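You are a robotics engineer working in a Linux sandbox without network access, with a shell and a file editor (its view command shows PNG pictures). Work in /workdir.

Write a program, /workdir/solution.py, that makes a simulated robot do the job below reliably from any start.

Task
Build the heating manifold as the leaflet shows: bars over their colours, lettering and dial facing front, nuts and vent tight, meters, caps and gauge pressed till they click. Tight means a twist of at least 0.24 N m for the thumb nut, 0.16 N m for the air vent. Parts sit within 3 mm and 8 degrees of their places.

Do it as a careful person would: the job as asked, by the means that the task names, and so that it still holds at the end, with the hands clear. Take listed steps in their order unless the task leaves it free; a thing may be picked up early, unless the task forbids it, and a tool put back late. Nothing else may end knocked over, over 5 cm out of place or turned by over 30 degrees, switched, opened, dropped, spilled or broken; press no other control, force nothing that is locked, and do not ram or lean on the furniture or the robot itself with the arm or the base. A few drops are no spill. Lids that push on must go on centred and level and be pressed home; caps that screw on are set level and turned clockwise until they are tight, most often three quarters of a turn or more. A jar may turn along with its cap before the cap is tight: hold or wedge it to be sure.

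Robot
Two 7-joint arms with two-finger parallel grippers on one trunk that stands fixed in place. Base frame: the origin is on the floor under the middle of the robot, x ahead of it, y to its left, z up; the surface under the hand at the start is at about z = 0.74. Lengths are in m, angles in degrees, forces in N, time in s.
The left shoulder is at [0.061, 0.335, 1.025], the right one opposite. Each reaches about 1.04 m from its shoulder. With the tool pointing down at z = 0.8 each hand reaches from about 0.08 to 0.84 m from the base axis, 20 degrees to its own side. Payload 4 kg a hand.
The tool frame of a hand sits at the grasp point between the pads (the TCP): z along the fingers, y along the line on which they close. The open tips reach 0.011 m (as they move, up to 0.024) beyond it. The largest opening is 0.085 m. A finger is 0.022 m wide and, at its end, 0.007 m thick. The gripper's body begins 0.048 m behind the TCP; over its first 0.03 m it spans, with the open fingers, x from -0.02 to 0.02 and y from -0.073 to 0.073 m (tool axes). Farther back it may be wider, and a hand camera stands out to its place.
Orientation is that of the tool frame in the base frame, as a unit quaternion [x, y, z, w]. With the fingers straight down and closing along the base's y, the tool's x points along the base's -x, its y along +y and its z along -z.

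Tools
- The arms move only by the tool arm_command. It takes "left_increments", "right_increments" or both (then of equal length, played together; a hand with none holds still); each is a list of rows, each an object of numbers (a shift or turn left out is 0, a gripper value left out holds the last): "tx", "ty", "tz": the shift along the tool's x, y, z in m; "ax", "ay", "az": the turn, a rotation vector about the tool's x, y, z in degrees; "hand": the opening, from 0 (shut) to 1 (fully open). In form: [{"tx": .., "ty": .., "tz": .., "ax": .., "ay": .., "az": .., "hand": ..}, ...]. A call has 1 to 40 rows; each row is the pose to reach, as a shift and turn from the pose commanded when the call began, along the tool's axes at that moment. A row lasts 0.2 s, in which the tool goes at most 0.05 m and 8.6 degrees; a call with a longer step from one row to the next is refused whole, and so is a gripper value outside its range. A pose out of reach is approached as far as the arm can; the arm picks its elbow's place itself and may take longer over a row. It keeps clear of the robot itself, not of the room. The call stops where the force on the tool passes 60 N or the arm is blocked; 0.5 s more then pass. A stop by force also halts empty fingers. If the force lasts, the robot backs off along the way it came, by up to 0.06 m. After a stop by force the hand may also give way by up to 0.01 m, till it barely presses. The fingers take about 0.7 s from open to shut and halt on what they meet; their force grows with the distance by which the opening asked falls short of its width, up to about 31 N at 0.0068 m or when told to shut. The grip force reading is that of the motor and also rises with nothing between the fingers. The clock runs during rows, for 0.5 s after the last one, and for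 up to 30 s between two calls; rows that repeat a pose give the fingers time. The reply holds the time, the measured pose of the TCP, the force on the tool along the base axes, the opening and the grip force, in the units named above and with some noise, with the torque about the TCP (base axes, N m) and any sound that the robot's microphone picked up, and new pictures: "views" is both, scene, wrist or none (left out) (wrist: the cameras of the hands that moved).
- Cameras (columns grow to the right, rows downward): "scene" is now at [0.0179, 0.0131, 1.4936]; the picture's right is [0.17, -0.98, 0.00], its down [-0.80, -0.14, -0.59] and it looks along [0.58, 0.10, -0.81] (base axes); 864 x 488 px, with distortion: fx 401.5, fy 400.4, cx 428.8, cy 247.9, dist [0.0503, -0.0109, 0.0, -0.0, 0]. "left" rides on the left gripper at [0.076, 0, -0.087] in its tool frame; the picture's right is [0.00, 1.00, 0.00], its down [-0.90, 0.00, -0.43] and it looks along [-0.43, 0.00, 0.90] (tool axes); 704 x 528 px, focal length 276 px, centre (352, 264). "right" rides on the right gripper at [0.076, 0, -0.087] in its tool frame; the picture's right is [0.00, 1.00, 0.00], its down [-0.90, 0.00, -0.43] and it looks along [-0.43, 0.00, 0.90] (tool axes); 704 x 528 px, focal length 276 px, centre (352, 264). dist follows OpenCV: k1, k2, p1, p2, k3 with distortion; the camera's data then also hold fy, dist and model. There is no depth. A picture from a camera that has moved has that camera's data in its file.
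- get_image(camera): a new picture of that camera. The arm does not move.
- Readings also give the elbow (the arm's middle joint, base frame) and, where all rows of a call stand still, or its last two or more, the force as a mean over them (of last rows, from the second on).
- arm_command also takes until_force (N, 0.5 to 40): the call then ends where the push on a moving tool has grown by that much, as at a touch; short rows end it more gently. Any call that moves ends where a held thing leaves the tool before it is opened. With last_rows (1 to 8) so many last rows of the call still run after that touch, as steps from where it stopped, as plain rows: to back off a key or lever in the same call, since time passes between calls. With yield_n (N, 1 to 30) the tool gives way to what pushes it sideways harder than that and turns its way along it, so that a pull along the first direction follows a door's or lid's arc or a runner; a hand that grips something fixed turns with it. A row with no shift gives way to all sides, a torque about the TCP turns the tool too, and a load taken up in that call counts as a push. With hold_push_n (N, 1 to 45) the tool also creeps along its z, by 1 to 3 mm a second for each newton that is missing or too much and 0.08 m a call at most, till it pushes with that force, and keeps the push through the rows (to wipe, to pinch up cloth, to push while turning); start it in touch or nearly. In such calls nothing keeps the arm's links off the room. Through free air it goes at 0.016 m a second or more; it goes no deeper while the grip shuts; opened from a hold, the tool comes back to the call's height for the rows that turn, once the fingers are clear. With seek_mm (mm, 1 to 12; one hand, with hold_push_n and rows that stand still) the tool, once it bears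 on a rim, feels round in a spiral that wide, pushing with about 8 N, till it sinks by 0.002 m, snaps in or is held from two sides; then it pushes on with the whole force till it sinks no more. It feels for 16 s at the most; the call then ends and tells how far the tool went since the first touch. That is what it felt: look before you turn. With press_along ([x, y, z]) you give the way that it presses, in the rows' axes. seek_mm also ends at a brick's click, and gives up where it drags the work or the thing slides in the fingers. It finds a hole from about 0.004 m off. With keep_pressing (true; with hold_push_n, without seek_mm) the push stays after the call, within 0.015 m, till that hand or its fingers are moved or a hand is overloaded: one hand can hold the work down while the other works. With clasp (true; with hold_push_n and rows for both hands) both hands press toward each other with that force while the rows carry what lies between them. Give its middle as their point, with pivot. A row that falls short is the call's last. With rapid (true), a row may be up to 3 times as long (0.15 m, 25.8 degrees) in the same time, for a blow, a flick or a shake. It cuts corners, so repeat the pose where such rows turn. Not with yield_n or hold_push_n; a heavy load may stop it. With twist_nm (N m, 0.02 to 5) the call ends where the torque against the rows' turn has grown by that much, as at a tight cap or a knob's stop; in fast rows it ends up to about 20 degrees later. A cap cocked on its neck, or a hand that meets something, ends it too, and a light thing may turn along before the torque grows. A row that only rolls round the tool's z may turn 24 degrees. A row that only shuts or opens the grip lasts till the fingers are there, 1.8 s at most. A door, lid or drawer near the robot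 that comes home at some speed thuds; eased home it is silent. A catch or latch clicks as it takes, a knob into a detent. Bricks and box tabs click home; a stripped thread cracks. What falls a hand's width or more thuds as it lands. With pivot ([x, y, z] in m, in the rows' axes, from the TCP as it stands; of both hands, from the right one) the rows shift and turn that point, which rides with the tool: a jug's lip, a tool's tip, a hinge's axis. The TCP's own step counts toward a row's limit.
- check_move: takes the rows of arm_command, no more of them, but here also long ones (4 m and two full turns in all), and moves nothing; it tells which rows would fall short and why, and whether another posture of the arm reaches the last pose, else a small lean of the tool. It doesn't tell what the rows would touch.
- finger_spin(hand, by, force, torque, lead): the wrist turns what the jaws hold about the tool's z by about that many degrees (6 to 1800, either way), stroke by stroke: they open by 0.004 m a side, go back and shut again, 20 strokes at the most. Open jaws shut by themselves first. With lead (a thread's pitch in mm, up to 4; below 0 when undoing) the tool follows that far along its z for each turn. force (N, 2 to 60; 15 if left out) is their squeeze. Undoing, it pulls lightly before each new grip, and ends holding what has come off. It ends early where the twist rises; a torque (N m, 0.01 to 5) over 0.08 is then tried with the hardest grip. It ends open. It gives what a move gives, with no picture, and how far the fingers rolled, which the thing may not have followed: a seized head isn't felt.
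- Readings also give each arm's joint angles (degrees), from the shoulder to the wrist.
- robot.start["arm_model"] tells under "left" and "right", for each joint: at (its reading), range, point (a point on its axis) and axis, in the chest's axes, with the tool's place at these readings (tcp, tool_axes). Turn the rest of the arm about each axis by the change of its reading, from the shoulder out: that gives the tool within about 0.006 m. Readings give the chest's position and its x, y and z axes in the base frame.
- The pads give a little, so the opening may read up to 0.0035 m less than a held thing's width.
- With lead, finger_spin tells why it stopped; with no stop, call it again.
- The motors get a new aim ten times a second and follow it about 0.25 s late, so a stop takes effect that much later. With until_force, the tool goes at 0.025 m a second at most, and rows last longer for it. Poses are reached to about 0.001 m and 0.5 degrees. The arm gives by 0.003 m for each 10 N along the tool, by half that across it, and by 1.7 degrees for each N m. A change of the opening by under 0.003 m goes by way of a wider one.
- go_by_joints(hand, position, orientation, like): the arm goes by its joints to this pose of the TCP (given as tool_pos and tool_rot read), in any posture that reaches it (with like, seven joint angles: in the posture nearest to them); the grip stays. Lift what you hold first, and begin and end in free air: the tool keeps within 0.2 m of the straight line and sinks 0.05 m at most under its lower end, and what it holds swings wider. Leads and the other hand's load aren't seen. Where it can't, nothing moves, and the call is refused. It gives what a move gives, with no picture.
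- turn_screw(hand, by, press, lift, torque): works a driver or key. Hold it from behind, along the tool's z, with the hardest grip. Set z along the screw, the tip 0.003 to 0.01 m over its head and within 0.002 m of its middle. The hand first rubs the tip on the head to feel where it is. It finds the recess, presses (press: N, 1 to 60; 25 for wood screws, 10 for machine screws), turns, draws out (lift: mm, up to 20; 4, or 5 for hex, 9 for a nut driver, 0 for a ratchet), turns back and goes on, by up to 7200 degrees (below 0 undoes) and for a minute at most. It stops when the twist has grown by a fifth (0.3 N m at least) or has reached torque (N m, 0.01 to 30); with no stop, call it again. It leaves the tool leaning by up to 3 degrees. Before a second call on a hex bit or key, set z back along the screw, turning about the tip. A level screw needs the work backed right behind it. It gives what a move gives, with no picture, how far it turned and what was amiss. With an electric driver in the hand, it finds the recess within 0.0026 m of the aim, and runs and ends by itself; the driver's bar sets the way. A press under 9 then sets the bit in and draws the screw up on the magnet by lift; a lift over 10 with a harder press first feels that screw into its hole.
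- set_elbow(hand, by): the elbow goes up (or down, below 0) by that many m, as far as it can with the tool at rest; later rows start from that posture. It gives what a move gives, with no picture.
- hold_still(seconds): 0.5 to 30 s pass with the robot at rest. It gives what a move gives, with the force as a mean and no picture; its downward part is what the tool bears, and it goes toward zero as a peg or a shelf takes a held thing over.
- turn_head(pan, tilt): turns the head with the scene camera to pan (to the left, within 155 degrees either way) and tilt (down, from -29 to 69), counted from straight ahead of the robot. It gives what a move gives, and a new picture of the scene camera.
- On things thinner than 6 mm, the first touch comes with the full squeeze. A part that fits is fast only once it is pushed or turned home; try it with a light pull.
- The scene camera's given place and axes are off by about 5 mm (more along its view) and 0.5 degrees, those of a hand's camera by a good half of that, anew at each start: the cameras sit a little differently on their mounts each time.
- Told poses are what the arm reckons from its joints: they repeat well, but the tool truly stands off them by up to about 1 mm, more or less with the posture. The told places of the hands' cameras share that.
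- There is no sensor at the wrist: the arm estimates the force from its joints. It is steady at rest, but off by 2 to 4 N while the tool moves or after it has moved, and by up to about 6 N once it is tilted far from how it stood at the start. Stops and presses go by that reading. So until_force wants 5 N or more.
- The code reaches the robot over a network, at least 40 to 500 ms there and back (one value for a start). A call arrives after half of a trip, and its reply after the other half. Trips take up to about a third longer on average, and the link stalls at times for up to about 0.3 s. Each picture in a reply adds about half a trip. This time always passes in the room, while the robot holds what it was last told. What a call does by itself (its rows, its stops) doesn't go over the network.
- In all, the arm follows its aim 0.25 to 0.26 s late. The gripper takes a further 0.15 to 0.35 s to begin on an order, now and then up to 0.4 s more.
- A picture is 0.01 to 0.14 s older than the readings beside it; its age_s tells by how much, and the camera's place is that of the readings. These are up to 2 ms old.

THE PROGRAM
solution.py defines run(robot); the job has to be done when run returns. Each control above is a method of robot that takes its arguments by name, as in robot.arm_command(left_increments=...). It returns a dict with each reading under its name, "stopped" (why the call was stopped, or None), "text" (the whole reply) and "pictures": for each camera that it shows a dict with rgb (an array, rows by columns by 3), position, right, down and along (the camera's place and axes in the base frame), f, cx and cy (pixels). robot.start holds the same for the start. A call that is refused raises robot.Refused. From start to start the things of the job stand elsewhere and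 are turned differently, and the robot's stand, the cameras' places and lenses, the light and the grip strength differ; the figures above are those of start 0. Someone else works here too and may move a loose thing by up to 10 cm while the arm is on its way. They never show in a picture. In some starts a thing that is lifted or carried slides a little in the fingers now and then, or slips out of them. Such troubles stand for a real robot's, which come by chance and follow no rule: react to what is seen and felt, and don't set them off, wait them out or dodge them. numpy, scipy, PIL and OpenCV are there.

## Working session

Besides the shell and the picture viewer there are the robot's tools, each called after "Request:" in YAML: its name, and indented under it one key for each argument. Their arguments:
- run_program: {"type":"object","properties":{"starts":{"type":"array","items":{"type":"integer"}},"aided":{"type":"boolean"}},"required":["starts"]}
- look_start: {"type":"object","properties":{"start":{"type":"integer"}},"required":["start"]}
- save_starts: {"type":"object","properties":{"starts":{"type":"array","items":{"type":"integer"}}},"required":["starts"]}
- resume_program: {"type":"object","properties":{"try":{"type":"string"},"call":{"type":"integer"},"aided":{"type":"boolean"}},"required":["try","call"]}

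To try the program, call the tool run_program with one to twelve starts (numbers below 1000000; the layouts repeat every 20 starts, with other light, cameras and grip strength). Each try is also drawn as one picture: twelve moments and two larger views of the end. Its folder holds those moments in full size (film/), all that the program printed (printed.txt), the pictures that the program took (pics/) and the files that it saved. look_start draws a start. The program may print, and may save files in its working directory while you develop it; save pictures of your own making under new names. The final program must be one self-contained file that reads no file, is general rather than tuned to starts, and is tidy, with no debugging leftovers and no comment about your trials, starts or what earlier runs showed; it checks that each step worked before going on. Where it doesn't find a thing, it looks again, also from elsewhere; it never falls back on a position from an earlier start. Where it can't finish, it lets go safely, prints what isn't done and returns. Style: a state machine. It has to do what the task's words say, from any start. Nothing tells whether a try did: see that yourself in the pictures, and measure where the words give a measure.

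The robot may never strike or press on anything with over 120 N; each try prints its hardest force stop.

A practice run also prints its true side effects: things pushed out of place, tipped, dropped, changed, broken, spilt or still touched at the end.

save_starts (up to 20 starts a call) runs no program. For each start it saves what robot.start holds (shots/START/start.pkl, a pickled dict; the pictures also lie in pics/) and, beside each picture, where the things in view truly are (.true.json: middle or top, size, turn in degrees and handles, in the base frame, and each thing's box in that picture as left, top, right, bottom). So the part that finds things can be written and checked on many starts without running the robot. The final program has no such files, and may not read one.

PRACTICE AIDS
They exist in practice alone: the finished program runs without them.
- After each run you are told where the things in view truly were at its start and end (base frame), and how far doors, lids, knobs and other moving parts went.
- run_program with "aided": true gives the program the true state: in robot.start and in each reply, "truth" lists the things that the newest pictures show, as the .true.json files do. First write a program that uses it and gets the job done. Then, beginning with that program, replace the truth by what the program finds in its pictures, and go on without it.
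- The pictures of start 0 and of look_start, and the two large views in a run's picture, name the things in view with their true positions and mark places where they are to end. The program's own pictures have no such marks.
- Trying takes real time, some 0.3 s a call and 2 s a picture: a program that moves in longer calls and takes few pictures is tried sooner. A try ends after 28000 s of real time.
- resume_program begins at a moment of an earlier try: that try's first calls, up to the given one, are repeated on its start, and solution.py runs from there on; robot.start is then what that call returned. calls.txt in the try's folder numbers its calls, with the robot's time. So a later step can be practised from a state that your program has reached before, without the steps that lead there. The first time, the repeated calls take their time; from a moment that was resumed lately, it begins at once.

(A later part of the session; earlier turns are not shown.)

```bash
cd /workdir && sed -n 1,290p src/g_machine.py
```

```text
# ----------------------------------------------------------------------------
# The state machine. Each state is a method that returns the next one.
# ----------------------------------------------------------------------------

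MOST_TRIES = 12          # setbacks and extra moves in one job
PITCH = 1.25             # of the threads


class Builder:
    def __init__(self, robot):
        self.robot = robot
        self.arms = [Arm(robot, side) for side in ("left", "right")]
        self.bench, self.jobs = Bench(), leaflet_jobs()
        self.arm, self.job, self.plan = self.arms[0], None, None
        self.calibrated = False
        self.held = None        # the pose of the carried part in the tool's frame
        self.inside = False     # the fingers are at a part
        self.spots = None       # where a search has yet to look
        self.clues = []         # where it begins
        self.failed = []        # arms and tool poses at which this job has met a setback
        self.tries = 0

    def run(self, state):
        while state:
            try:
                state = state()
            except Setback as setback:
                print(f"{self.job.name if self.job else 'survey'}: {setback}")
                self.tries += 1
                state = self.recover if self.tries < MOST_TRIES + 3 else self.finish

    # -- getting to know the bench

    def survey(self):
        """Find the leaflet and the bracket with the head camera."""
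        for arm in self.arms:
            self.park(arm)
        for pan, tilt in ((0, 52), (15, 45), (-15, 58)):
            picture = self.arm.call("turn_head", pan=pan, tilt=tilt)["pictures"]["scene"]
            view = View(picture, camera_place(picture), [(gripper_shape(FULL_OPENING), arm.tool) for arm in self.arms])
            sights, area = [(view, view.clear())], (range(200, 1000, 6), range(-750, 750, 6), [BENCH_Z])
            leaflets = candidates(sights, LEAFLET, [pose()], dots(*area), 0.7)
            brackets = candidates(sights, BRACKET, turns(BRACKET, 5), dots(*area), 0.65)
            if leaflets and brackets:
                self.bench.leaflet, self.bench.bracket.place = leaflets[0], brackets[0]
                return self.calibrate
        raise Setback("the bracket or the leaflet is not in sight")

    def calibrate(self):
        """Look round with each hand, and learn from the bracket just where its camera sits."""
        bench, overviews, all_views = self.bench, [], []
        for arm in self.arms[::-1]:
            self.use(arm)
            tools = [bench.leaflet @ tool_pose(x, arm.sign * 320, 300, 180, lean) for x, lean in ((-400, 0), (-150, -8))]
            middle = bench.bracket.place[:3, 3]
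            for winding, lean, aside in ((180, -20, 20), (110, 20, 0), (50, 0, 0), (260, 15, 0)):
                tools.append(tool_pose(*middle, heading(middle - arm.shoulder) + winding, lean) @ pose(aside, 0, -185))
            views = [self.picture(tool) for tool in tools]
            nearby = candidates([(view, view.clear()) for view in views[2:]], BRACKET,
                                [bench.bracket.place @ pose(yaw=yaw) for yaw in np.arange(-6, 6.1, 1.5)],
                                dots(range(-42, 43, 3), range(-42, 43, 3), [0]), 0.6)
            if not nearby:
                raise Setback("the bracket is not where it was seen")
            terms = [(view, lambda x, view=view: inv(view.place @ pose(*x[:6])) @ nearby[0] @ pose(*x[6:]))
                     for view in views]
            x, quality = align(BRACKET.shape, terms, (3, 3, 4, 0.15, 0.15, 0.15, 10, 10, 3, 2), 20)
            if quality < 0.5:
                raise Setback(f"the {arm.side} camera could not be set true")
            bench.bracket.place = raised(nearby[0] @ pose(*x[6:]), -x[8])
            arm.mount = arm.mount @ pose(*x[:6])
            arm.datum[2] += x[8]
            arm.read(arm.reply)
            for view in views:
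                view.place = raised(view.place @ pose(*x[:6]), -x[8])
            overviews.append(views[1])
            all_views = views[2:] + all_views + views[:2]
        leaflets = candidates([(view, view.clear()) for view in overviews], LEAFLET, [bench.leaflet],
                              dots(range(-44, 45, 2), range(-160, 161, 2), [0]), 0.6)
        if leaflets:
            bench.leaflet = fit(overviews, LEAFLET.shape, leaflets[0], (5, 5), 5)[0]
        bench.find_missing(overviews)
        for view in all_views:
            bench.notice(view)
        self.calibrated = True
        return self.choose

    def search(self):
        """Look at the next spot for what is lacking."""
        bench, views = self.bench, []
        spot, winding = self.spots.pop(0)
        self.use(self.arms[0 if spot[1] > 0 else 1])
        x, y = max(spot[0], 380), spot[1]
        outward = np.array([x, y]) - self.arm.shoulder[:2]
        for yaw in heading(outward) + winding, heading(outward) + winding - 100:
            views.append(self.picture(tool_pose(x, y, BENCH_Z + 160, yaw, -15 * (norm(outward) > 420))))
            bench.find_missing(views[-1:])
            bench.check_rack(views[-1], self.lacking())
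            bench.notice(views[-1])
            if not self.lacking() & bench.astray:
                return self.choose
        for part in self.lacking() & bench.astray:
            bench.find_perched(views, part, spot)
        return self.choose

    # -- one part after the other

    def choose(self):
        """Decide what comes next."""
        bench = self.bench
        self.job, self.plan = next((job for job in self.jobs if not job.done), None), None
        if not self.job or self.tries >= MOST_TRIES:
            return self.finish
        if not self.calibrated:
            return self.survey
        if not bench.missing and not self.lacking():
            self.spots, self.clues = None, []
        elif self.spots is None:
            self.spots = self.search_spots()
        if self.spots:
            return self.search
        bench.missing = [thing for thing in bench.missing if apart(thing.place, NOWHERE) < 1]
        if self.job.thing:
            return self.inspect
        taken = [job.thing for job in self.jobs]
        things = [thing for thing in bench.located() if thing.kind.part is self.job.kind and thing not in taken]
        things.sort(key=lambda thing: (not thing.kind.righting and thing.holder is not thing,
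                                       apart(thing.place, self.seat_place())))
        in_the_way = [other for other in bench.loose() for thing in things
                      if apart(other.place, thing.place) < other.kind.shape.radius + thing.kind.shape.radius + 15]
        for thing in things + in_the_way:
            self.plan = self.plan_move(thing, self.arms)
            if self.plan:
                return self.approach
        self.tries += 3
        self.spots = self.search_spots()
        raise Setback(f"no {self.job.kind.name} " + ("can be taken hold of" if things else "is in sight"))

    def approach(self):
        """Go over the part and see just where it is."""
        bench, plan, thing = self.bench, self.plan, self.plan.thing
        self.use(plan.arm)
        for extra in (0, 50):
            view = self.picture(raised(self.hover(plan), extra))
            if thing.holder:
                place = bench.match(view, thing, (3, 3, 0))
                if place is not None:
                    thing.place = place
                    break
            else:
                shown = [other for other in bench.notice(view)
                         if other.kind is thing.kind and apart(other.place, thing.place) < 15]
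                if shown:
                    thing = shown[0]
                    break
                if thing not in bench.things:
                    return self.miss(thing)
        else:
            return self.miss(thing)
        self.plan = self.plan_move(thing, [self.arm])
        if not self.plan:
            raise Setback(f"the {thing.kind.name} is out of this hand's reach")
        return self.grasp if self.plan.grip.width else self.drag

    def drag(self):
        """Draw a part away from what hems it in."""
        arm, plan = self.arm, self.plan
        tool = plan.thing.place @ plan.grip.place
        self.travel(self.hover(plan))
        arm.grip(0)
        self.inside = True
        expect_free(arm.line(raised(tool, 8), 10))
        arm.line(raised(tool, -8), 2.5, until_force=6)
        arm.line(plan.goal @ inv(plan.thing.place) @ arm.tool, 3, hold_push_n=7)
        plan.thing.place, self.failed = plan.goal, []
        self.tries += 1
        self.withdraw()
        return self.choose

    def grasp(self):
        arm, plan = self.arm, self.plan
        self.enter(15)
        self.held = squeezed(inv(arm.tool) @ plan.thing.place, plan.grip)
        self.bench.things.remove(plan.thing)
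        expect_free(arm.line(raised(arm.tool, 22), 8))
        self.tries += bool(plan.result)
        return self.set_down if plan.result else self.carry

    def carry(self):
        """Bring the part over its seat, and see how it and the manifold lie."""
        job, plan = self.job, self.plan
        for extra, reach in ((22, 4), (50, 10)):
            view = self.picture(raised(plan.goal @ inv(self.held), job.entry + extra))
            self.follow_slide(view)
            change = self.bench.track(view, self.base(), reach, [(job.kind.shape, self.arm.tool @ self.held)])
            if change is not None:
                plan.goal = change @ plan.goal
                return self.seat
        self.miss_manifold()
        raise Setback("the manifold is not where it was")

    def seat(self):
        arm, job, plan = self.arm, self.job, self.plan
        if not self.lower(job.entry, job.short) and not (self.tries % 3 and "two sides" in str(arm.reply["stopped"])):
            expect_free(arm.line(raised(arm.tool, job.entry), 8))
            self.tries += 1
            if self.tries % 3:
                return self.carry
            self.bench.astray.add(job.kind)
            self.miss_manifold()
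            raise Setback("it does not go on")
        self.held = None
        self.set_on(Thing(job.kind, plan.goal))
        return self.press if job.clicks else self.release

    def press(self):
        """Push the part home, harder at each further try."""
        if not self.arm.clicked:
            self.arm.line(raised(self.arm.tool, -9), 1.5, until_force=min(18 + 8 * self.tries, 38))
        return self.release

    def tighten(self):
        """Run the part down with a light grip; then turn it with the hardest, past the point where the fingers slip."""
        job, swing, grip = self.job, self.plan.swing, self.plan.grip
        height = max(0.0, (job.thing.place - self.seat_place())[2, 3])
        strokes = int(np.ceil((height + 0.3) / PITCH * 180 / swing))
        job.turning, idle = True, [0.0]
        for _ in range(strokes):
            self.turn(swing, grip.opening)
            idle.append(self.turn(-swing, grip.width - 3.5, height / strokes))
        swing = min(swing, 45)
        for _ in range(5):
            self.turn(swing, grip.opening)
            twists = sorted(self.turn(yaw, 0) for yaw in np.linspace(swing, -swing, 9)[1:])
            if np.mean(twists[-4:]) - np.median(idle) >= job.twist:
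                job.fast = True
                return self.release
        raise Setback("it does not get tight")

    def release(self):
        self.withdraw()
        self.job.fast |= self.job.clicks and self.arm.clicked
        return self.inspect

    def inspect(self):
        """Look at the part on its seat. Where a doubt remains, or it isn't fast yet, the fingers go back to it."""
        job, bench = self.job, self.bench
        seen = None
        for view in self.views_of(job.thing):
            place = bench.match(view, job.thing, (2, 2, 3), (0, 7, 13))
            if place is not None:
                seen = place
                if apart(place, job.thing.place) < 2.6 and abs(place - job.thing.place)[2, 3] < 3.5:
                    job.sure = True
                    break
        else:
            if seen is not None and job.turning:
                job.thing.place, job.fast = seen, job.fast and self.tries > 2
                self.tries += 1
            elif seen is not None and not (job.fast and job.clicks) and self.tries < 6:
                job.thing.place, job.thing = seen, None
                raise Setback("it does not sit as it should")
        if not job.fast or not job.sure:
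            return self.regrip if self.tries < MOST_TRIES else self.finish
        job.done, self.tries, self.failed = True, 0, []
        return self.choose

    def regrip(self):
        """Take hold of the part where it sits: to screw it down, to try it with a light pull or to feel that it is there."""
        job = self.job
        planner = Planner(self.bench, self.arms, job.thing, self.failed)
        self.plan = planner.to_turn() if job.twist else planner.in_place()
        if not self.plan:
            raise Setback("no hand can get at it")
        job.thing.place = self.plan.goal
        self.use(self.plan.arm)
        arm = self.arm
        place = self.bench.match(self.picture(self.hover(self.plan)), job.thing, (2, 2, 0))
        if place is not None:
            job.thing.place = place
        try:
            self.enter(0)
        except Setback:
            if place is None:
                self.miss(job.thing)
                job.thing = None
            raise
        job.sure, arm.clicked = True, False
        if job.twist and not job.fast:
            return self.tighten
        if job.clicks and not job.fast:
```

```bash
cd /workdir && sed -n 290,540p src/g_machine.py; cat dev/mk.py dev/sub.py dev/h_mix.py; ls dev
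```

```text
        if job.clicks and not job.fast:
            self.tries += 1
            job.fast = bool(arm.line(raised(arm.tool, 4), 0.8, until_force=6)["stopped"])
            return self.release if job.fast else self.press
        return self.release

    def set_down(self):
        """Stand the part on the bench, or put it back where it came from."""
        plan = self.plan
        entry = 13 if plan.result.holder else 5
        self.follow_slide(self.picture(raised(plan.goal @ inv(self.held), entry + 20)))
        self.lower(entry, beyond=2.0 if plan.result.holder else 0.3)
        self.held = None
        self.bench.things.append(plan.result)
        self.withdraw()
        return self.choose

    # -- when a step has gone wrong, and the end

    def recover(self):
        """Get the hand free, with the part put back if it still has it."""
        arm, plan, job = self.arm, self.plan, self.job
        if self.held is not None:
            arm.grip(0)
            if self.holds():
                self.failed.append((arm, plan.goal @ plan.grip.place))
                plan.goal, plan.result = plan.thing.place, plan.thing
                return self.set_down
            held, self.held = self.held, None
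            self.bench.astray.add(plan.thing.kind.part)
            if not plan.result and alike(arm.tool @ held, plan.goal, job.entry + 8, 30):
                self.set_on(Thing(job.kind, plan.goal))
                self.clues += [arm.tool[:3, 3], plan.thing.place[:3, 3]]
            else:
                self.clues += list(np.linspace(arm.tool[:3, 3], plan.thing.place[:3, 3], 3))
                if plan.thing.kind in (RED_BAR, BLUE_BAR):
                    self.bench.things.append(plan.thing)
            self.spots, self.inside = None, False
        elif plan:
            self.failed.append((arm, plan.thing.place @ plan.grip.place))
        self.withdraw()
        return self.choose

    def finish(self):
        """Let go, move the hands clear and tell what isn't done."""
        try:
            if self.held is not None:
                self.arm.line(raised(self.arm.tool, BENCH_Z - self.arm.tool[2, 3]), 5, until_force=6)
                self.held = None
            if self.inside:
                self.withdraw()
            for arm in self.arms:
                self.park(arm)
        except Setback as setback:
            print(f"The hands could not be parked: {setback}")
        undone = [job.name for job in self.jobs if not job.done]
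        print("Not done: " + ", ".join(undone) if undone else "The manifold is built.")

    # -- bookkeeping

    def base(self):
        """What carries the present job's part."""
        return self.job.base.thing if self.job.base else self.bench.bracket

    def seat_place(self):
        return self.base().place @ self.job.seat

    def plan_move(self, thing, arms):
        job, planner = self.job, Planner(self.bench, arms, thing, self.failed)
        if thing.kind.part is not job.kind:
            return planner.aside()
        return planner.next_move(raised(self.seat_place(), job.thread), job.entry)

    def set_on(self, thing):
        job = self.job
        job.thing, job.fast, job.turning, job.sure = thing, not job.clicks and not job.twist, False, False
        thing.holder = self.bench.bracket
        self.bench.things.append(thing)

    def lacking(self):
        """The kinds of which fewer parts are known than the leaflet calls for."""
        wanted, known = [job.kind for job in self.jobs], [thing.kind.part for thing in self.bench.things]
        return {kind for kind in wanted if known.count(kind) < wanted.count(kind)}

    def miss(self, thing):
        """Note that a part is not where it was."""
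        bench = self.bench
        print(f"{self.job.name}: the {thing.kind.name} is not where it was")
        if thing.holder and thing.holder.kind is STAND:
            bench.missing.append(thing.holder)
        elif thing in bench.things:
            bench.things.remove(thing)
            bench.missing += [bench.rack] * (thing.holder is bench.rack)
        bench.astray.add(thing.kind.part)
        self.tries += 1
        self.clues.insert(0, thing.place[:3, 3])
        self.spots = None
        return self.choose

    def miss_manifold(self):
        self.bench.missing.append(self.bench.bracket)
        self.clues, self.spots = [self.bench.bracket.place[:3, 3]], None

    def search_spots(self):
        """Places to look at, each with the hand's winding: the clues, then the whole bench from two sides."""
        bench = self.bench
        area = list(carry(bench.leaflet, dots((-400, -240, -100), (-500, -260, 0, 240, 460), [0])))
        if self.clues:
            area += list(carry(bench.bracket.place, dots((-60, 60), [0], [0])))
        area.sort(key=lambda spot: norm(spot - (self.clues or [self.arm.tool[:3, 3]])[0]))
        return [(spot, 180) for spot in self.clues + area] + [(spot, 280) for spot in area]

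    # -- motions

    def use(self, arm):
        for other in self.arms:
            if other is not arm:
                self.park(other)
        self.arm = arm

    def park(self, arm):
        """Let an arm wait high at its own side."""
        if not arm.parked:
            self.arm, self.inside = arm, False
            self.travel(tool_pose(350, self.bench.leaflet[1, 3] + arm.sign * 400, BENCH_Z + 330, 180))
            arm.raise_elbow()
            arm.parked = True

    def travel(self, target, **options):
        """Move the working arm clear of everything on the bench; a part is carried no higher than need be."""
        arm, bench, loaded = self.arm, self.bench, self.held is not None
        body = gripper_shape(round(arm.width)).skin
        body = np.vstack([body, carry(self.held, self.plan.thing.kind.shape.skin) if loaded
                          else gripper_shape(FULL_OPENING).skin])
        relief = cv2.dilate(bench.relief(), cv2.getStructuringElement(cv2.MORPH_ELLIPSE, (7, 7)))
        unknown = 145 if bench.missing else 38 if self.spots or not loaded else 0
        relief = np.maximum(relief, BENCH_Z + unknown)

        def clearance(tool):
            points = carry(tool, body)
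            return tool[2, 3] + (relief[tuple(cells(points).T[::-1])] - points[:, 2]).max() + 12

        depth = bench.leaflet[0, 3] - 20 - (0.7 * self.plan.thing.kind.shape.radius if loaded else 0)
        arm.travel(target, clearance, None if loaded else BENCH_Z + 140, depth, **options)

    def picture(self, target):
        self.travel(target, views="wrist")
        return self.arm.view()

    def views_of(self, thing):
        """Pictures of a part on the manifold: the last one taken, if any, then two from other sides."""
        if self.arm.side in self.arm.reply.get("pictures", {}):
            yield self.arm.view()
        self.use(self.arms[0 if thing.place[1, 3] > 0 else 1])
        for winding in (110, 250):
            yaw = heading(thing.place[:3, 3] - self.arm.shoulder) + winding
            view = self.picture(tool_pose(*thing.place[:3, 3] + [0, 0, 90], yaw))
            if self.bench.track(view, self.base(), 10) is None:
                self.miss_manifold()
                raise Setback("the manifold is not where it was")
            yield view

    @staticmethod
    def hover(plan):
        return plan.thing.place @ plan.grip.place @ pose(z=-reach_in(plan.thing.kind, plan.grip) - 20)

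    def enter(self, rise):
        """Put the fingers round the part and close them, in a pose from which the hand can still rise."""
        arm, plan = self.arm, self.plan
        thing, grip = plan.thing, plan.grip
        higher = raised(thing.place @ grip.place, rise)
        tool = raised(arm.within_reach(higher, (higher @ grip.pinch())[:3, 3])[0], -rise)
        if apart(arm.tool, self.hover(plan)) > 15 or not alike(arm.tool, self.hover(plan), 80, 12):
            self.travel(self.hover(plan))
        arm.grip(grip.opening)
        self.inside = True
        expect_free(arm.line(tool @ pose(z=-reach_in(thing.kind, grip)), 20))
        arm.line(tool, 5, until_force=12)
        if not alike(arm.tool, tool, 3.5, 5):
            raise Setback("the fingers met something")
        arm.grip(0)
        self.check_hold()

    def holds(self):
        return abs(self.arm.width - self.plan.grip.width) < 4

    def check_hold(self):
        if not self.holds():
            raise Setback(f"the fingers are {self.arm.width:.0f} mm apart, and not on the part")

    def follow_slide(self, view):
        """See how far the part has slid in the fingers."""
        self.check_hold()
        pinch = self.plan.grip.pinch()
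        shape = self.plan.thing.kind.shape.moved(inv(pinch) @ self.held)
        start = self.arm.tool @ pinch
        spread = (2, 0.4, 2, 0, 2.5)
        seeds = [raised(start, -drop) for drop in (0, 5, 10, 15)] + [start @ pose(x) for x in (-6, 6)]
        fits = [fit([view], shape, seed, spread, 4) for seed in seeds]
        place, quality = max(fits, key=lambda result: result[1] + 0.08 * (result is fits[0]))
        if place is not fits[0][0]:
            place, quality = fit([view], shape, place, spread, 4)
        slide = inv(start) @ place
        if quality > 0.4 and (abs(slide[0, 3]) > 1.6 or abs(slide[2, 3]) > 2 or tilt_of(slide) > 3.5):
            self.held = pinch @ slide @ inv(pinch) @ self.held

    def lower(self, entry, short=4.5, beyond=2.0):
        """Let the part down to its goal, feeling for the way in if it meets a rim; tells whether it got there."""
        arm, goal = self.arm, self.plan.goal
        arm.clicked = False
        above, below = raised(goal, entry + 3), raised(goal, -beyond)
        expect_free(arm.line(above @ inv(self.held), 10, above[:3, 3]))
        arm.line(below @ inv(self.held), 2.5, goal[:3, 3], until_force=8)
        self.check_hold()
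        if not arm.clicked and (arm.tool @ self.held - goal)[2, 3] > short and entry > 5:
            arm.follow([arm.tool] * 5, hold_push_n=12, seek_mm=4, press_along=(-arm.tool[2, :3]).tolist(), views="wrist")
            self.follow_slide(arm.view())
        return arm.clicked or (arm.tool @ self.held - goal)[2, 3] < short + 1

    def turn(self, yaw, opening, sink=0.0):
        """Set the fingers, swing the hand round the part's axis to this yaw and tell the twist that it meets there.

        The motion is taken from where the hand stands: a part that bends it aside must not be steered against.
        """
        arm, grip, thing = self.arm, self.plan.grip, self.job.thing
        here = wrap(yaw_of(inv(thing.place) @ arm.tool @ inv(grip.place)))
        tools = [thing.place @ pose(z=-share * sink, yaw=here + share * (yaw - here)) @ grip.place
                 for share in np.linspace(0, 1, int(abs(yaw - here) / (8 if opening else 4)) + 2)]
        tools = [arm.within_reach(tool, (tool @ grip.pinch())[:3, 3])[0] for tool in tools]
        expect_free(arm.follow([arm.tool @ inv(tools[0]) @ tool for tool in tools], opening))
        thing.place = raised(thing.place, -sink)
        if opening < grip.width:
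            self.check_hold()
        return arm.reply[arm.side + "_ft_torque"][2]

    def withdraw(self):
        """Let go, back out along the fingers, rise clear of everything and open wide for a picture."""
        arm, plan = self.arm, self.plan
        if self.inside:
            arm.grip(max(plan.grip.opening, arm.width))
            arm.line(arm.tool @ pose(z=-reach_in(plan.thing.kind, plan.grip)), 8)
            self.inside = False
        self.travel(raised(arm.tool, 15))
        arm.grip(FULL_OPENING, views="wrist")


def run(robot):
    builder = Builder(robot)
    builder.run(builder.choose)
"""mk.py [final] [ck=path] [state=name] [hook=file]"""
import sys,glob
src=''.join(open(f).read() for f in sorted(glob.glob('/workdir/src/[a-z]_*.py')))
if 'final' not in sys.argv:
    cfg=dict(a.split('=',1) for a in sys.argv[1:])
    if 'ck' in cfg: cfg['ck']=sorted(glob.glob('/workdir/runs/'+cfg['ck']+'*'))[0]; print(cfg['ck'])
    hook=open('/workdir/dev/'+cfg['hook']).read() if 'hook' in cfg else ''
    src+=open('/workdir/dev/tail.py').read().replace('__CFG__',repr(cfg)).replace('__HOOK__',hook)
open('/workdir/solution.py','w').write(src); compile(src,'s','exec')
def sub(f,*pairs):
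    f='/workdir/src/'+[x for x in __import__('os').listdir('/workdir/src') if x.startswith(f+'_')][0] if len(f)==1 else f
    s=open(f).read()
    for a,b in pairs:
        assert s.count(a)>=1,(f,a)
        s=s.replace(a,b)
    open(f,'w').write(s)
import random
DROP = dict(done=set(), drag=set(), armed=None, searches=0, rng=None)
_carry0, _follow0, _search0, _choose1, _move0, _seton0 = Builder.carry, Arm.follow, Builder.search, Builder.choose, Builder.plan_move, Builder.set_on
def rng(self):
    if DROP['rng'] is None: DROP['rng'] = random.Random(int(self.bench.bracket.place[0, 3]) + int(CFG.get('seed', 0)))
    return DROP['rng']
def carry_(self):
    chance = dict(e.split(':') for e in CFG.get('p', '').split(',') if e)
    p = next((float(v) for k, v in chance.items() if k in self.job.name), 0 if 'bar' in self.job.name else float(CFG.get('rest', 0.3)))
    if self.job.name not in DROP['done']:
        DROP['done'].add(self.job.name); DROP['searches'] = 0
        if rng(self).random() < p: DROP['armed'] = self
    return _carry0(self)
def follow_(self, poses, opening=None, **options):
    b = DROP['armed']
    if b is None: return _follow0(self, poses, opening, **options)
    DROP['armed'] = None
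    k = min(rng(b).randrange(3, 12), len(poses) - 1)
    poses = (poses + [poses[-1]] * 3)[:k + 3]; rows = []
    for i, tool in enumerate(poses[:40]):
        step = inv(self.tool) @ tool; turn = Rotation.from_matrix(step[:3, :3]).as_rotvec(degrees=True)
        rows.append(dict(zip(("tx", "ty", "tz", "ax", "ay", "az"), map(float, [*step[:3, 3] / 1000, *turn]))))
        if i >= k - 2: rows[-1]['hand'] = min(1.0, (b.plan.grip.width + 6) / 85)
    self.call("arm_command", **{self.side + "_increments": rows})
    self.grip(0)
    LOG('>> HOOK drop', b.job.name, np.round(poses[k][:3, 3]).tolist())
    raise Setback('slip')
def skip(self, why):
    print('HOOK skip', self.job.name, why); self.jobs.remove(self.job); self.tries, self.failed, self.spots, self.clues = 0, [], None, []
    DROP['searches'] = 0
def search_(self):
    DROP['searches'] += 1
    if DROP['searches'] > 9 and self.job.name in DROP['done']:
        skip(self, 'not found'); return self.choose
    return _search0(self)
def choose_(self):
    if self.job and self.job in self.jobs and self.tries >= 11: skip(self, 'tries')
    return _choose1(self)
def move_(self, thing, arms):
    key = (self.job.name, thing.kind.name)
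    if key not in DROP['drag'] and not thing.holder:
        DROP['drag'].add(key)
        if rng(self).random() < float(CFG.get('drag', 0)) * (3 if thing.kind.rest is not None else 1): DROP['want'] = key
    if DROP.get('want') == key:
        plan = Planner(self.bench, arms, thing, self.failed).to_drag()
        if plan:
            if len(arms) == 1: DROP['want'] = None; LOG('>> HOOK drag', thing.kind.name, xyz(thing.place), 'to', xyz(plan.goal))
            return plan
    return _move0(self, thing, arms)
def seton_(self, thing):
    _seton0(self, thing)
    if self.job.twist and not CFG.get('tight'): self.job.fast = True
def print(*a): LOG('>>', *a); ('HOOK skip' in str(a[0]) or 'Traceback' in str(a[0]) or str(a[0]).startswith(('Not done', 'The man'))) and _print(*a)
Builder.carry, Arm.follow, Builder.search, Builder.choose, Builder.plan_move, Builder.set_on = carry_, follow_, search_, choose_, move_, seton_
a.png
b.png
ba.py
c.png
cal0.pkl
cal1.pkl
cal_0.pkl
cal_1.pkl
cal_10.pkl
cal_12.pkl
cal_14.pkl
cal_16.pkl
cal_19.pkl
cal_2.pkl
cal_3.pkl
cal_4.pkl
cal_5.pkl
cal_7.pkl
crop.py
ds.pk
ds.py
ds2.pk
ds2.py
ev.sh
evs.sh
fl.sh
geo.py
h1.py
h_drop.py
h_mix.py
klib.py
lg.sh
lib.py
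m0.png
m1.png
m2.png
m3.png
m4.png
meas.py
mk.py
mlib.py
mont.py
pv.py
slides.py
sub.py
sv.py
t1.py
t10.py
t11.py
t12.py
t13.py
t14.py
t15.py
t16.py
t17.py
t18.py
t19.py
t2.py
t20.py
t21.py
t22.py
t23.py
t24.py
t25.py
t26.py
t27.py
t28.py
t3.py
t4.py
t5.py
t6.py
t7.py
t8.py
t9.py
tab.py
tail.py
tl.sh
vis0.py
why.py
```

```bash
cd /workdir; cat dev/t28.py dev/ds2.py dev/lib.py dev/tail.py dev/tab.py dev/fl.sh dev/pv.py dev/crop.py; cat dev/t10.py dev/t24.py dev/t25.py
```

```text
"""hunt on the search pairs: t28.py from to [filter]"""
exec(open('/workdir/dev/lib.py').read())
D=pickle.load(open('/workdir/dev/ds2.pk','rb')); R={}
for i,(run,n,calls,name,tr) in list(enumerate(D))[int(sys.argv[1]):int(sys.argv[2])]:
    if len(sys.argv)>3 and str(i) not in sys.argv[3].split(','): continue
    f=glob.glob(f'/workdir/runs/{run}/ck/{n:04d}_search.pk')[0]; B=_U(open(f,'rb')).load(); b=B.bench; part=KINDS[name]
    spot=B.spots[0][0]; views=[pview(run,c,B)[0] for c in calls]
    b.things=[t for t in b.things if not (t.kind is part and 'bar' in name)]; b.missing=[]
    old=[t.place for t in b.things if t.kind.part is part]
    for v in views: b.notice(v)
    new=[t for t in b.things if t.kind.part is part and all(apart(t.place,p)>12 for p in old)]
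    b.things=[t for t in b.things if t not in new]
    mid=lambda T: carry(T,(part.shape.corners.min(0)+part.shape.corners.max(0))/2)
    ref=np.array(tr[:3]) if tr else mid(new[0].place@(new[0].kind.rest if new[0].kind.rest is not None else pose())) if new else None
    t0=time.time(); F=b.find_perched(views,part,spot); F.sort(key=lambda f:-f[0]-f[3])
    txt=' | '.join('q%.2f c%.2f v%.1f e%.2f t%.0f %s'%(*f[:4],tilt_of(f[4]),'d%.0f'%norm(mid(f[4])-ref) if ref is not None else mid(f[4]).round().astype(int).tolist()) for f in F[:2])
    print(i,run[9:],n,name[:6],'N' if new else '-', 'far' if ref is not None and abs(ref-spot)[:2].max()>130 else '','t%s'%tr[4] if tr else '','%.0fs'%(time.time()-t0),txt,flush=True); R[i]=F
pickle.dump(R,open(f'/tmp/hunt{sys.argv[1]}.pk','wb'))
"""search pairs after drops -> dev/ds2.pk: (run, call of search, picture calls, part name, spot, truth)"""
exec(open('/workdir/dev/lib.py').read())
NAMES={'strap':'clamp strap','thumb nut':'thumb nut','insert':'valve insert','cap':'blue valve cap','meter':'flow meter','collar':'red lock collar','blue bar':'blue manifold bar'}
out=[]
for d in sorted(glob.glob('/workdir/runs/024_*')):
    run=os.path.basename(d); L=open(d+'/log.txt').read().split('\n'); P=sorted(pics(run)); T=[]; cur=None; cnt=0
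    for i,l in enumerate(L):
        m=re.match(r'\s+T (.*) (\[.*\])',l)
        if m: T.append((m[1],eval(m[2])))
        m=re.match(r'>> HOOK drop (.*?)( \d)? \[',l) or re.match(r'>> (.*?)( \d)?: .*held thing left',l)
        if m: cur=m[1]; cnt=0
        m=re.match(r'\[(\d+)\] grasp|\[(\d+)\] drag|>> HOOK skip',l)
        if m: cur=None
        m=re.match(r'\[(\d+)\] search',l)
        if m and cur and cnt<4:
            cnt+=1; n=int(m[1]); nxt=next(int(x[1]) for x in (re.match(r'\[(\d+)\] choose',y) for y in L[i+1:]) if x)
            calls=[c for c in P if n<c<=nxt]; tr=[t for a,t in T if a==NAMES.get(cur)]
            if len(calls)==2: out.append((run,n,calls,cur,tr[-1] if tr else None))
pickle.dump(out,open('/workdir/dev/ds2.pk','wb')); print(len(out))
import glob,pickle,sys,time,json,re,os,builtins
exec(''.join(open(f).read() for f in sorted(glob.glob('/workdir/src/[a-z]_*.py'))))
sys.path.insert(0,'/workdir/dev')
from sv import load,grid as sheet
np.set_printoptions(suppress=True,precision=2,linewidth=170)
builtins._G=globals()
KINDS={v.name:v for v in list(globals().values())+FALLEN if isinstance(v,Kind)}
def mkview(l,mount=None,tint=None,block=()):
    tag,side,p,tool,w,truth=l
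    if side=='scene': v=View(p,camera_place(p),block)
    else:
        t=frame((camera_place(p)@inv(MOUNT))[:3,:3],tool[:3,3])
        v=View(p,t@(MOUNT if mount is None else mount),[(gripper_shape(round(w),False),t)],tint); v.tool=t
    v.rgb=np.ascontiguousarray(p['rgb']); v.tag=tag; v.side=side
    return v
def xyz(T): return np.r_[T[:3,3],wrap(yaw_of(T))]
def draw(view,items,scale=2,crop=None,blockers=()):
    im=cv2.resize(view.rgb[:,:,::-1],None,fx=scale,fy=scale,interpolation=cv2.INTER_CUBIC).copy(); U=[]
    for shape,place in items:
        if not shape.drawn: continue
        _,uv,_=view.outline(shape,inv(view.place)@place,blockers); U.append(uv)
        for u in (uv+0.5)*scale-0.5: cv2.circle(im,tuple(np.round(u*16).astype(int)),10,(0,255,0),-1,cv2.LINE_AA,4)
    if crop is not None and sum(map(len,U)):
        U=np.vstack(U); lo=np.maximum((U.min(0)-crop)*scale,0).astype(int); hi=((U.max(0)+crop)*scale).astype(int); im=im[lo[1]:hi[1],lo[0]:hi[0]]
    return im
def records(): return pickle.load(open('/workdir/dev/ds.pk','rb'))
def rview(r):
    p=json.load(open(r['file'][:-3]+'json')); p['rgb']=cv2.imread(r['file'])[:,:,::-1].copy()
    t=frame((camera_place(p)@inv(MOUNT))[:3,:3],r['pos'])
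    v=View(p,t@r['mount'],[(gripper_shape(round(r['width']),False),t)],r['tint']); v.tool=t; v.rgb=p['rgb']; return v
def rbench(r):
    b=Bench(); b.missing=[]; b.leaflet=r['leaflet']; T=lambda g,h=None:[Thing(globals()[n],p.copy(),h) for n,p in r[g] if n!='STAND']
    b.bracket.place=r['manifold'][0][1]; b.things=[b.bracket]+T('manifold',b.bracket)[1:]+T('holders')+T('stock',b.rack)+T('loose'); return b
class _U(pickle.Unpickler):
    def persistent_load(s,i): return None if i in('robot','reply') else KINDS[i]
def ck(run,call):
    """builder at the last checkpoint at or before a call"""
    fs=sorted((f for f in glob.glob(f'/workdir/runs/{run}/ck/*.pk') if int(os.path.basename(f)[:4])<=call),key=lambda f:(os.path.basename(f)[:4],os.path.getmtime(f)))
    return _U(open(fs[-1],'rb')).load()
def pics(run):
    """call -> (file, side, told position, width)"""
    d='/workdir/runs/'+run; fs=[f for f in sorted(glob.glob(d+'/pics/*.png'),key=lambda f:int(os.path.basename(f).split('_')[0])) if 'scene' not in f and not os.path.basename(f).startswith('000')]
    out={}
    for l in open(d+'/log.txt'):
        m=re.search(r"#(\d+) t\d+ arm_co (\w).*'views'.*-> (\[.*?\]) w([\d.]+)",l)
        if m: out[int(m[1])]=(fs[len(out)],m[2],eval(m[3]),float(m[4]))
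    return out
def pview(run,call,b=None):
    f,side,pos,w=pics(run)[call]; b=b or ck(run,call-1); arm=b.arms[side=='r']
    v=rview(dict(file=f,pos=np.array(pos)-arm.datum,mount=arm.mount,width=w,tint=arm.bench_tint)); return v,b


# ---- development harness
import pickle, os, time, io, traceback
CFG = dict(__CFG__)
class Proxy:
    def __init__(s, robot, n): s._r, s.n, s.start, s.Refused, s.last = robot, n, robot.start, robot.Refused, None
    def __getattr__(s, name):
        f = getattr(s._r, name)
        def g(**k):
            s.n += 1
            try: r = f(**k)
            except s._r.Refused as e:
                LOG(f'   #{s.n} {name} REFUSED {e}'); raise
            s.last = r
            side = k.get('hand') or ('left' if 'left_increments' in k else 'right')
            opt = {a: (np.round(b, 2).tolist() if isinstance(b, (list, float)) else b) for a, b in k.items() if 'increments' not in a and a not in ('hand', 'position', 'orientation', 'like')}
            rows = k.get(side + '_increments')
            extra = [l for l in r['text'].split('\n') if l.split(':')[0] not in r and l.strip() and not l.startswith(('time_s', 'stopped'))]
            other = {a: b for a, b in r.items() if not a.startswith(('left', 'right', 'chest', 'head', 'time_s', 'text', 'pictures', 'truth', 'stopped'))}
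            if r.get('truth'): TRUTH(r['truth'])
            if side + '_tool_pos' in r:
                LOG(f"   #{s.n} t{r['time_s']:.0f} {name[:6]} {side[0]} n{len(rows or [])} {opt} -> {np.round(1000*np.array(r[side+'_tool_pos']),1).tolist()} w{1000*r[side+'_gripper_width']:.1f} F{r[side+'_ft_force']} g{r[side+'_finger_force']:.0f} T{r[side+'_ft_torque'][2]} j3,7 {r[side+'_joint angles'][2]:.0f},{r[side+'_joint angles'][6]:.0f} ey{1000*r[side+'_elbow'][1]:.0f} {(r['stopped'] or '').split('; the commanded')[0].replace('the force on the tool changed by as much as was asked','TOUCH').replace('stopped in row','@')} {other or ''} {extra or ''}")
            return r
        return g
_SEEN = []
def TRUTH(t):
    things = t['things'] if isinstance(t, dict) and 'things' in t else t
    if isinstance(things, dict): things = [x for v in things.values() for x in (v['things'] if isinstance(v, dict) else v)]
    for x in things:
        if 'centre' not in x: continue
        key = (x['name'], np.r_[1000 * np.array(x['centre']), x['yaw'], x['tilt']])
        if not any(n == key[0] and abs(v - key[1])[:3].max() < 1.5 and abs(v[4] - key[1][4]) < 2 and (abs(v[3] - key[1][3]) < 2 or 'nut' not in n and 'vent' not in n) for n, v in _SEEN):
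            _SEEN.append(key); LOG('        T', key[0], np.round(key[1]).astype(int).tolist())
_LOGF = []
def LOG(*a):
    if not _LOGF: _LOGF.append(open('log.txt', 'w'))
    _print(*a, file=_LOGF[0], flush=True)
_print = print
def print(*a):
    _print(*a); LOG('>>', *a)
def xyz(T): return np.round(np.r_[T[:3, 3], wrap(yaw_of(T)), tilt_of(T)], 1).tolist()
KINDS = {v.name: v for v in list(globals().values()) + FALLEN if isinstance(v, Kind)}
class Pk(pickle.Pickler):
    def persistent_id(s, o):
        if isinstance(o, Proxy): return 'robot'
        if isinstance(o, Kind): return o.name
        if isinstance(o, dict) and 'pictures' in o: return 'reply'
    def reducer_override(s, o):
        if isinstance(o, type) and globals().get(o.__name__) is o and o.__name__ in ('Builder', 'Arm', 'Bench', 'Thing', 'Job', 'Plan', 'View', 'Shape', 'Prism', 'Grip', 'Way', 'Sign'):
            return eval, (f"__import__('builtins')._G['{o.__name__}']",)
        return NotImplemented
def unpk(path, robot):
    import builtins; builtins._G = globals()
    class U(pickle.Unpickler):
        def persistent_load(s, i): return robot if i == 'robot' else None if i == 'reply' else KINDS[i]
    return U(open(path, 'rb')).load()
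def wrap_state(name):
    f = getattr(Builder, name)
    def g(self, *a):
        os.makedirs('ck', exist_ok=True)
        with open(f'ck/{self.robot.n:04d}_{name}.pk', 'wb') as o: Pk(o).dump(self)
        t = time.process_time(); LOG(f'[{self.robot.n}] {name} {self.job.name if self.job else ""}')
        r = f(self, *a)
        if name in ('choose', 'approach', 'regrip') and self.job and self.plan and self.plan.arm:
            p = self.plan; c = p.arm.coordinates(p.thing.place @ p.grip.place)
            LOG('     plan', self.job.name, p.arm.side, p.thing.kind.name, xyz(p.thing.place), 'hand yaw %.0f lean %.0f' % (c[3], c[4]), 'RELAY ' + p.result.kind.name + str(xyz(p.result.place)) if p.result else '', 'cpu', round(time.process_time() - t, 1))
        if name in ('calibrate', 'search'):
            LOG('     ', 'lacking', [k.name for k in self.lacking()], 'missing', [t.kind.name for t in self.bench.missing], 'leaflet', xyz(self.bench.leaflet)[:2], 'datum', [round(a.datum[2], 1) for a in self.arms], 'cpu', round(time.process_time() - t, 1))
            for t in self.bench.things:
                if name == 'calibrate' or t.kind.part in self.bench.astray and not t.holder: LOG('     ', t.kind.name, xyz(t.place))
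        return r
    g.__name__ = name
    setattr(Builder, name, g)
for _n in 'survey calibrate search choose approach drag grasp carry seat press tighten release inspect regrip set_down recover finish'.split(): wrap_state(_n)
_fit = fit
def fit(views, shape, place, *a, **k):
    r = _fit(views, shape, place, *a, **k)
    import sys as _s
    fr = _s._getframe(1)
    if fr.f_code.co_name == 'track' or 'self' in fr.f_locals and isinstance(fr.f_locals['self'], Builder): LOG('     fit', fr.f_code.co_name, 'd', xyz(inv(place) @ r[0]), 'at', xyz(r[0])[:3], 'q%.2f' % r[1])
    return r
_match = Bench.match
def match(self, view, thing, *a):
    r = _match(self, view, thing, *a)
    LOG('     match', thing.kind.name, None if r is None else xyz(inv(thing.place) @ r)[:4])
    return r
Bench.match = match
_choose0 = Builder.choose
def choose(self):
    if any(j.done and j.name == CFG.get("until", "").replace("_", " ") for j in self.jobs): raise StopIteration
    return _choose0(self)
Builder.choose = choose
__HOOK__
def run(robot):
    try:
        if CFG.get('ck'):
            n = int(os.path.basename(CFG['ck'])[:4]); p = Proxy(robot, n); b = unpk(CFG['ck'], p)
            state = getattr(b, CFG.get('state') or os.path.basename(CFG['ck'])[5:-3])
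            fresh = leaflet_jobs()
            for j, k in zip(b.jobs, fresh):
                for a, v in vars(k).items():
                    if a not in ('base', 'thing') and (a not in vars(j) or a in ('seat', 'entry', 'clicks', 'twist', 'thread')): setattr(j, a, v)
            for arm in b.arms:
                arm.reply = robot.start
        else:
            p = Proxy(robot, 0); b = Builder(p); state = b.choose
        b.run(state)
    except StopIteration: pass
    except Exception:
        print(traceback.format_exc())
import re,glob,sys
tot=ok=0
for f in sorted(glob.glob(f'/workdir/runs/{sys.argv[1]}_*/log.txt')):
    out=[];n=0;cur=None
    for l in open(f):
        m=re.match(r'\[(\d+)\]',l)
        if m: n=int(m[1])
        m=re.match(r'>> HOOK drop (.*) \[',l) or re.match(r'>> (.*?): .*held thing left',l)
        if m: out.append([m[1]+('' if 'HOOK' in l else '(real)'),n,'',0]); continue
        m=re.match(r'>> HOOK skip (.*) (tries|not found)',l)
        if m:
            e=[o for o in out if o[0].startswith(m[1])]
            if e: e[-1][2]='**'+m[2]
            else: out.append([m[1]+'(nodrop)',n,'**'+m[2],0])
        elif l.startswith('>> ') and 'HOOK' not in l and 'slip' not in l and out and l.startswith('>> '+out[-1][0].split('(')[0]): out[-1][3]+=1
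    tot+=len(out); ok+=sum(not o[2] for o in out)
    print(f.split('/')[-2][9:],'; '.join(f"{a}@{n}{' s%d'%k if k else ''} {r}".strip() for a,n,r,k in out))
print(ok,tot)
#!/bin/bash
# fl.sh run from to : truth, plans and messages between two calls
bash /workdir/dev/lg.sh $1 $2 $3 170 | awk '/^\[[0-9]+\]/{n=$1; st=$2} /^#/{n=$1} /^T |^>>|^plan/{ if ($0!=last) print n, $0; last=$0 } /^\[[0-9]+\] (search|drag|set_down|regrip)/{printf "%s%s ", $2, $1}' | sed -e 's/cpu.*//' -e 's/hand yaw //' -e 's/; the commanded.*//' -e 's/\.[0-9]\([],]\)/\1/g' -e 's/manifold //' -e 's/plan [a-z ]*[0-9]* \(left\|right\)/plan \1/' | awk '{k=$0; sub(/^[^ ]* /,"",k); if (k!=last) print; last=k}' | cut -c1-${4:-150}
"""pv.py width run:call ... -> /tmp/a.png ; first picture at or after each call"""
exec(open('/workdir/dev/lib.py').read())
W=int(sys.argv[1]); ims=[]
for a in sys.argv[2:]:
    run,k=a.split(':'); run=glob.glob('/workdir/runs/'+run.replace('_','_start'))[0].split('/')[-1]; P=pics(run); k=min(c for c in P if c>=int(k))
    im=cv2.imread(P[k][0])[:440]; im=cv2.resize(im,(W,W*440//704),interpolation=cv2.INTER_AREA); cv2.putText(im,f'{run[9:]}:{k}',(2,12),0,0.45,(0,255,255),1); ims.append(im)
n=1500//W
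while len(ims)>n and len(ims)%n: ims.append(ims[0]*0)
cv2.imwrite('/tmp/a.png',np.vstack([np.hstack(ims[i:i+n]) for i in range(0,len(ims),n)]))
"""crop.py size  run:call:x,y,z[:r] ... -> /tmp/a.png, with the planned thing drawn"""
exec(open('/workdir/dev/lib.py').read())
ims=[]; S=int(sys.argv[1])
for a in sys.argv[2:]:
    run,k,at,*r=a.split(':'); k=int(k); at=eval(at); v,B=pview(run,k); px=v.project(np.array(at,float)); r=int(float((r or [60])[0])*v.scale(pose(*at)))
    im=cv2.resize(cv2.getRectSubPix(v.rgb[:,:,::-1].copy(),(2*r,2*r),tuple(map(float,px))),(S,S),interpolation=cv2.INTER_CUBIC)
    for t in ck(run,k).bench.things:
        if t.kind.grips and t.holder in (None,t) and t.kind.shape.drawn:
            for u in (v.outline(t.kind.shape,inv(v.place)@t.place)[1][::2]-px)*S/(2*r)+S/2: cv2.circle(im,tuple(np.round(u*16).astype(int)),8,(0,255,0),-1,cv2.LINE_AA,4)
    cv2.putText(im,f'{run[9:]}:{k}',(2,12),0,0.45,(0,255,255),1); ims.append(im)
n=1500//S
while len(ims)>n and len(ims)%n: ims.append(ims[0]*0)
cv2.imwrite('/tmp/a.png',np.vstack([np.hstack(ims[i:i+n]) for i in range(0,len(ims),n)]))
exec(open('/workdir/dev/lib.py').read())
import collections
R=[r for r in records() if r['state']=='approach' and r['thing'][0] in('STRAP','NUT','INSERT','CAP','COLLAR')]
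bad=0;E=collections.defaultdict(list);t0=time.time()
for r in R:
    v=rview(r); b=rbench(r); pl=r['thing'][1]; kind=globals()[r['thing'][0]]
    if len(sys.argv)>1: b.astray=set(SCATTERED)|{METER,VENT}
    n=len(b.loose()); old=[(t.kind,t.place) for t in b.loose()]
    F=b.notice(v); f=[t for t in F if t.kind is kind and apart(t.place,pl)<15]
    odd=[(t.kind.name,xyz(t.place)[:2]) for t in F if not any(k is t.kind and apart(p,t.place)<15 for k,p in old)]
    if not f or odd or len(b.loose())!=n: print(r['run'],r['call'],kind.name,len(f),odd,len(b.loose())-n)
    if f: E[kind.name].append(apart(f[0].place,r['after']))
print({k:(len(e),np.round(np.sort(e)[-3:],1)) for k,e in E.items()},(time.time()-t0)/len(R))
exec(open('/workdir/dev/lib.py').read())
import random
for run,call in (('022_start217',60),('021_start8',80)):
  B=ck(run,call); b=B.bench; rng=random.Random(1)
  for kind in FALLEN:
    out=[]
    for trial in range(3):
        rel=b.relief(); room=CELL*cv2.distanceTransform(np.uint8(rel<=BENCH_Z),cv2.DIST_L2,5)
        while True:
            at=np.array([[rng.uniform(380,720),rng.uniform(-350,350),BENCH_Z]])
            if room[tuple(cells(at).T[::-1])][0]>kind.shape.radius+10: break
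        t=Thing(kind,pose(*at[0],rng.uniform(0,360))); seq=[]; t0=time.time()
        job=next(j for j in B.jobs if j.kind is kind.part)
        seat=b.bracket.place@(job.base.seat if job.base else pose())@job.seat
        for step in range(5):
            b.things.append(t); p=Planner(b,B.arms,t,[]).next_move(seat,job.entry); b.things.remove(t)
            if not p: seq.append('NONE'); break
            if not p.result: seq.append('seat'); break
            seq.append('=' if p.result.kind is t.kind else 'R'); t=p.result
        out.append(''.join(seq)+'(%.0fs)'%(time.time()-t0))
    print(run,kind.name,out,flush=True)
# nominal planning: replay the plan of every 'choose' checkpoint with the present planner
exec(open('/workdir/dev/lib.py').read())
for run in sys.argv[1:]:
    out=[]
    for f in sorted(glob.glob(f'/workdir/runs/{run}/ck/*approach*')):
        try: B=_U(open(f,'rb')).load()
        except Exception as e: out.append('?'); continue
        B.plan.thing.kind=KINDS[B.plan.thing.kind.name]
        p=B.plan_move(B.plan.thing,B.arms)
        out.append('NONE:'+B.job.name if not p else ('r' if p.result else '.')+('' if bool(p.result)==bool(B.plan.result) else '!'))
    print(run,''.join(out),flush=True)
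```

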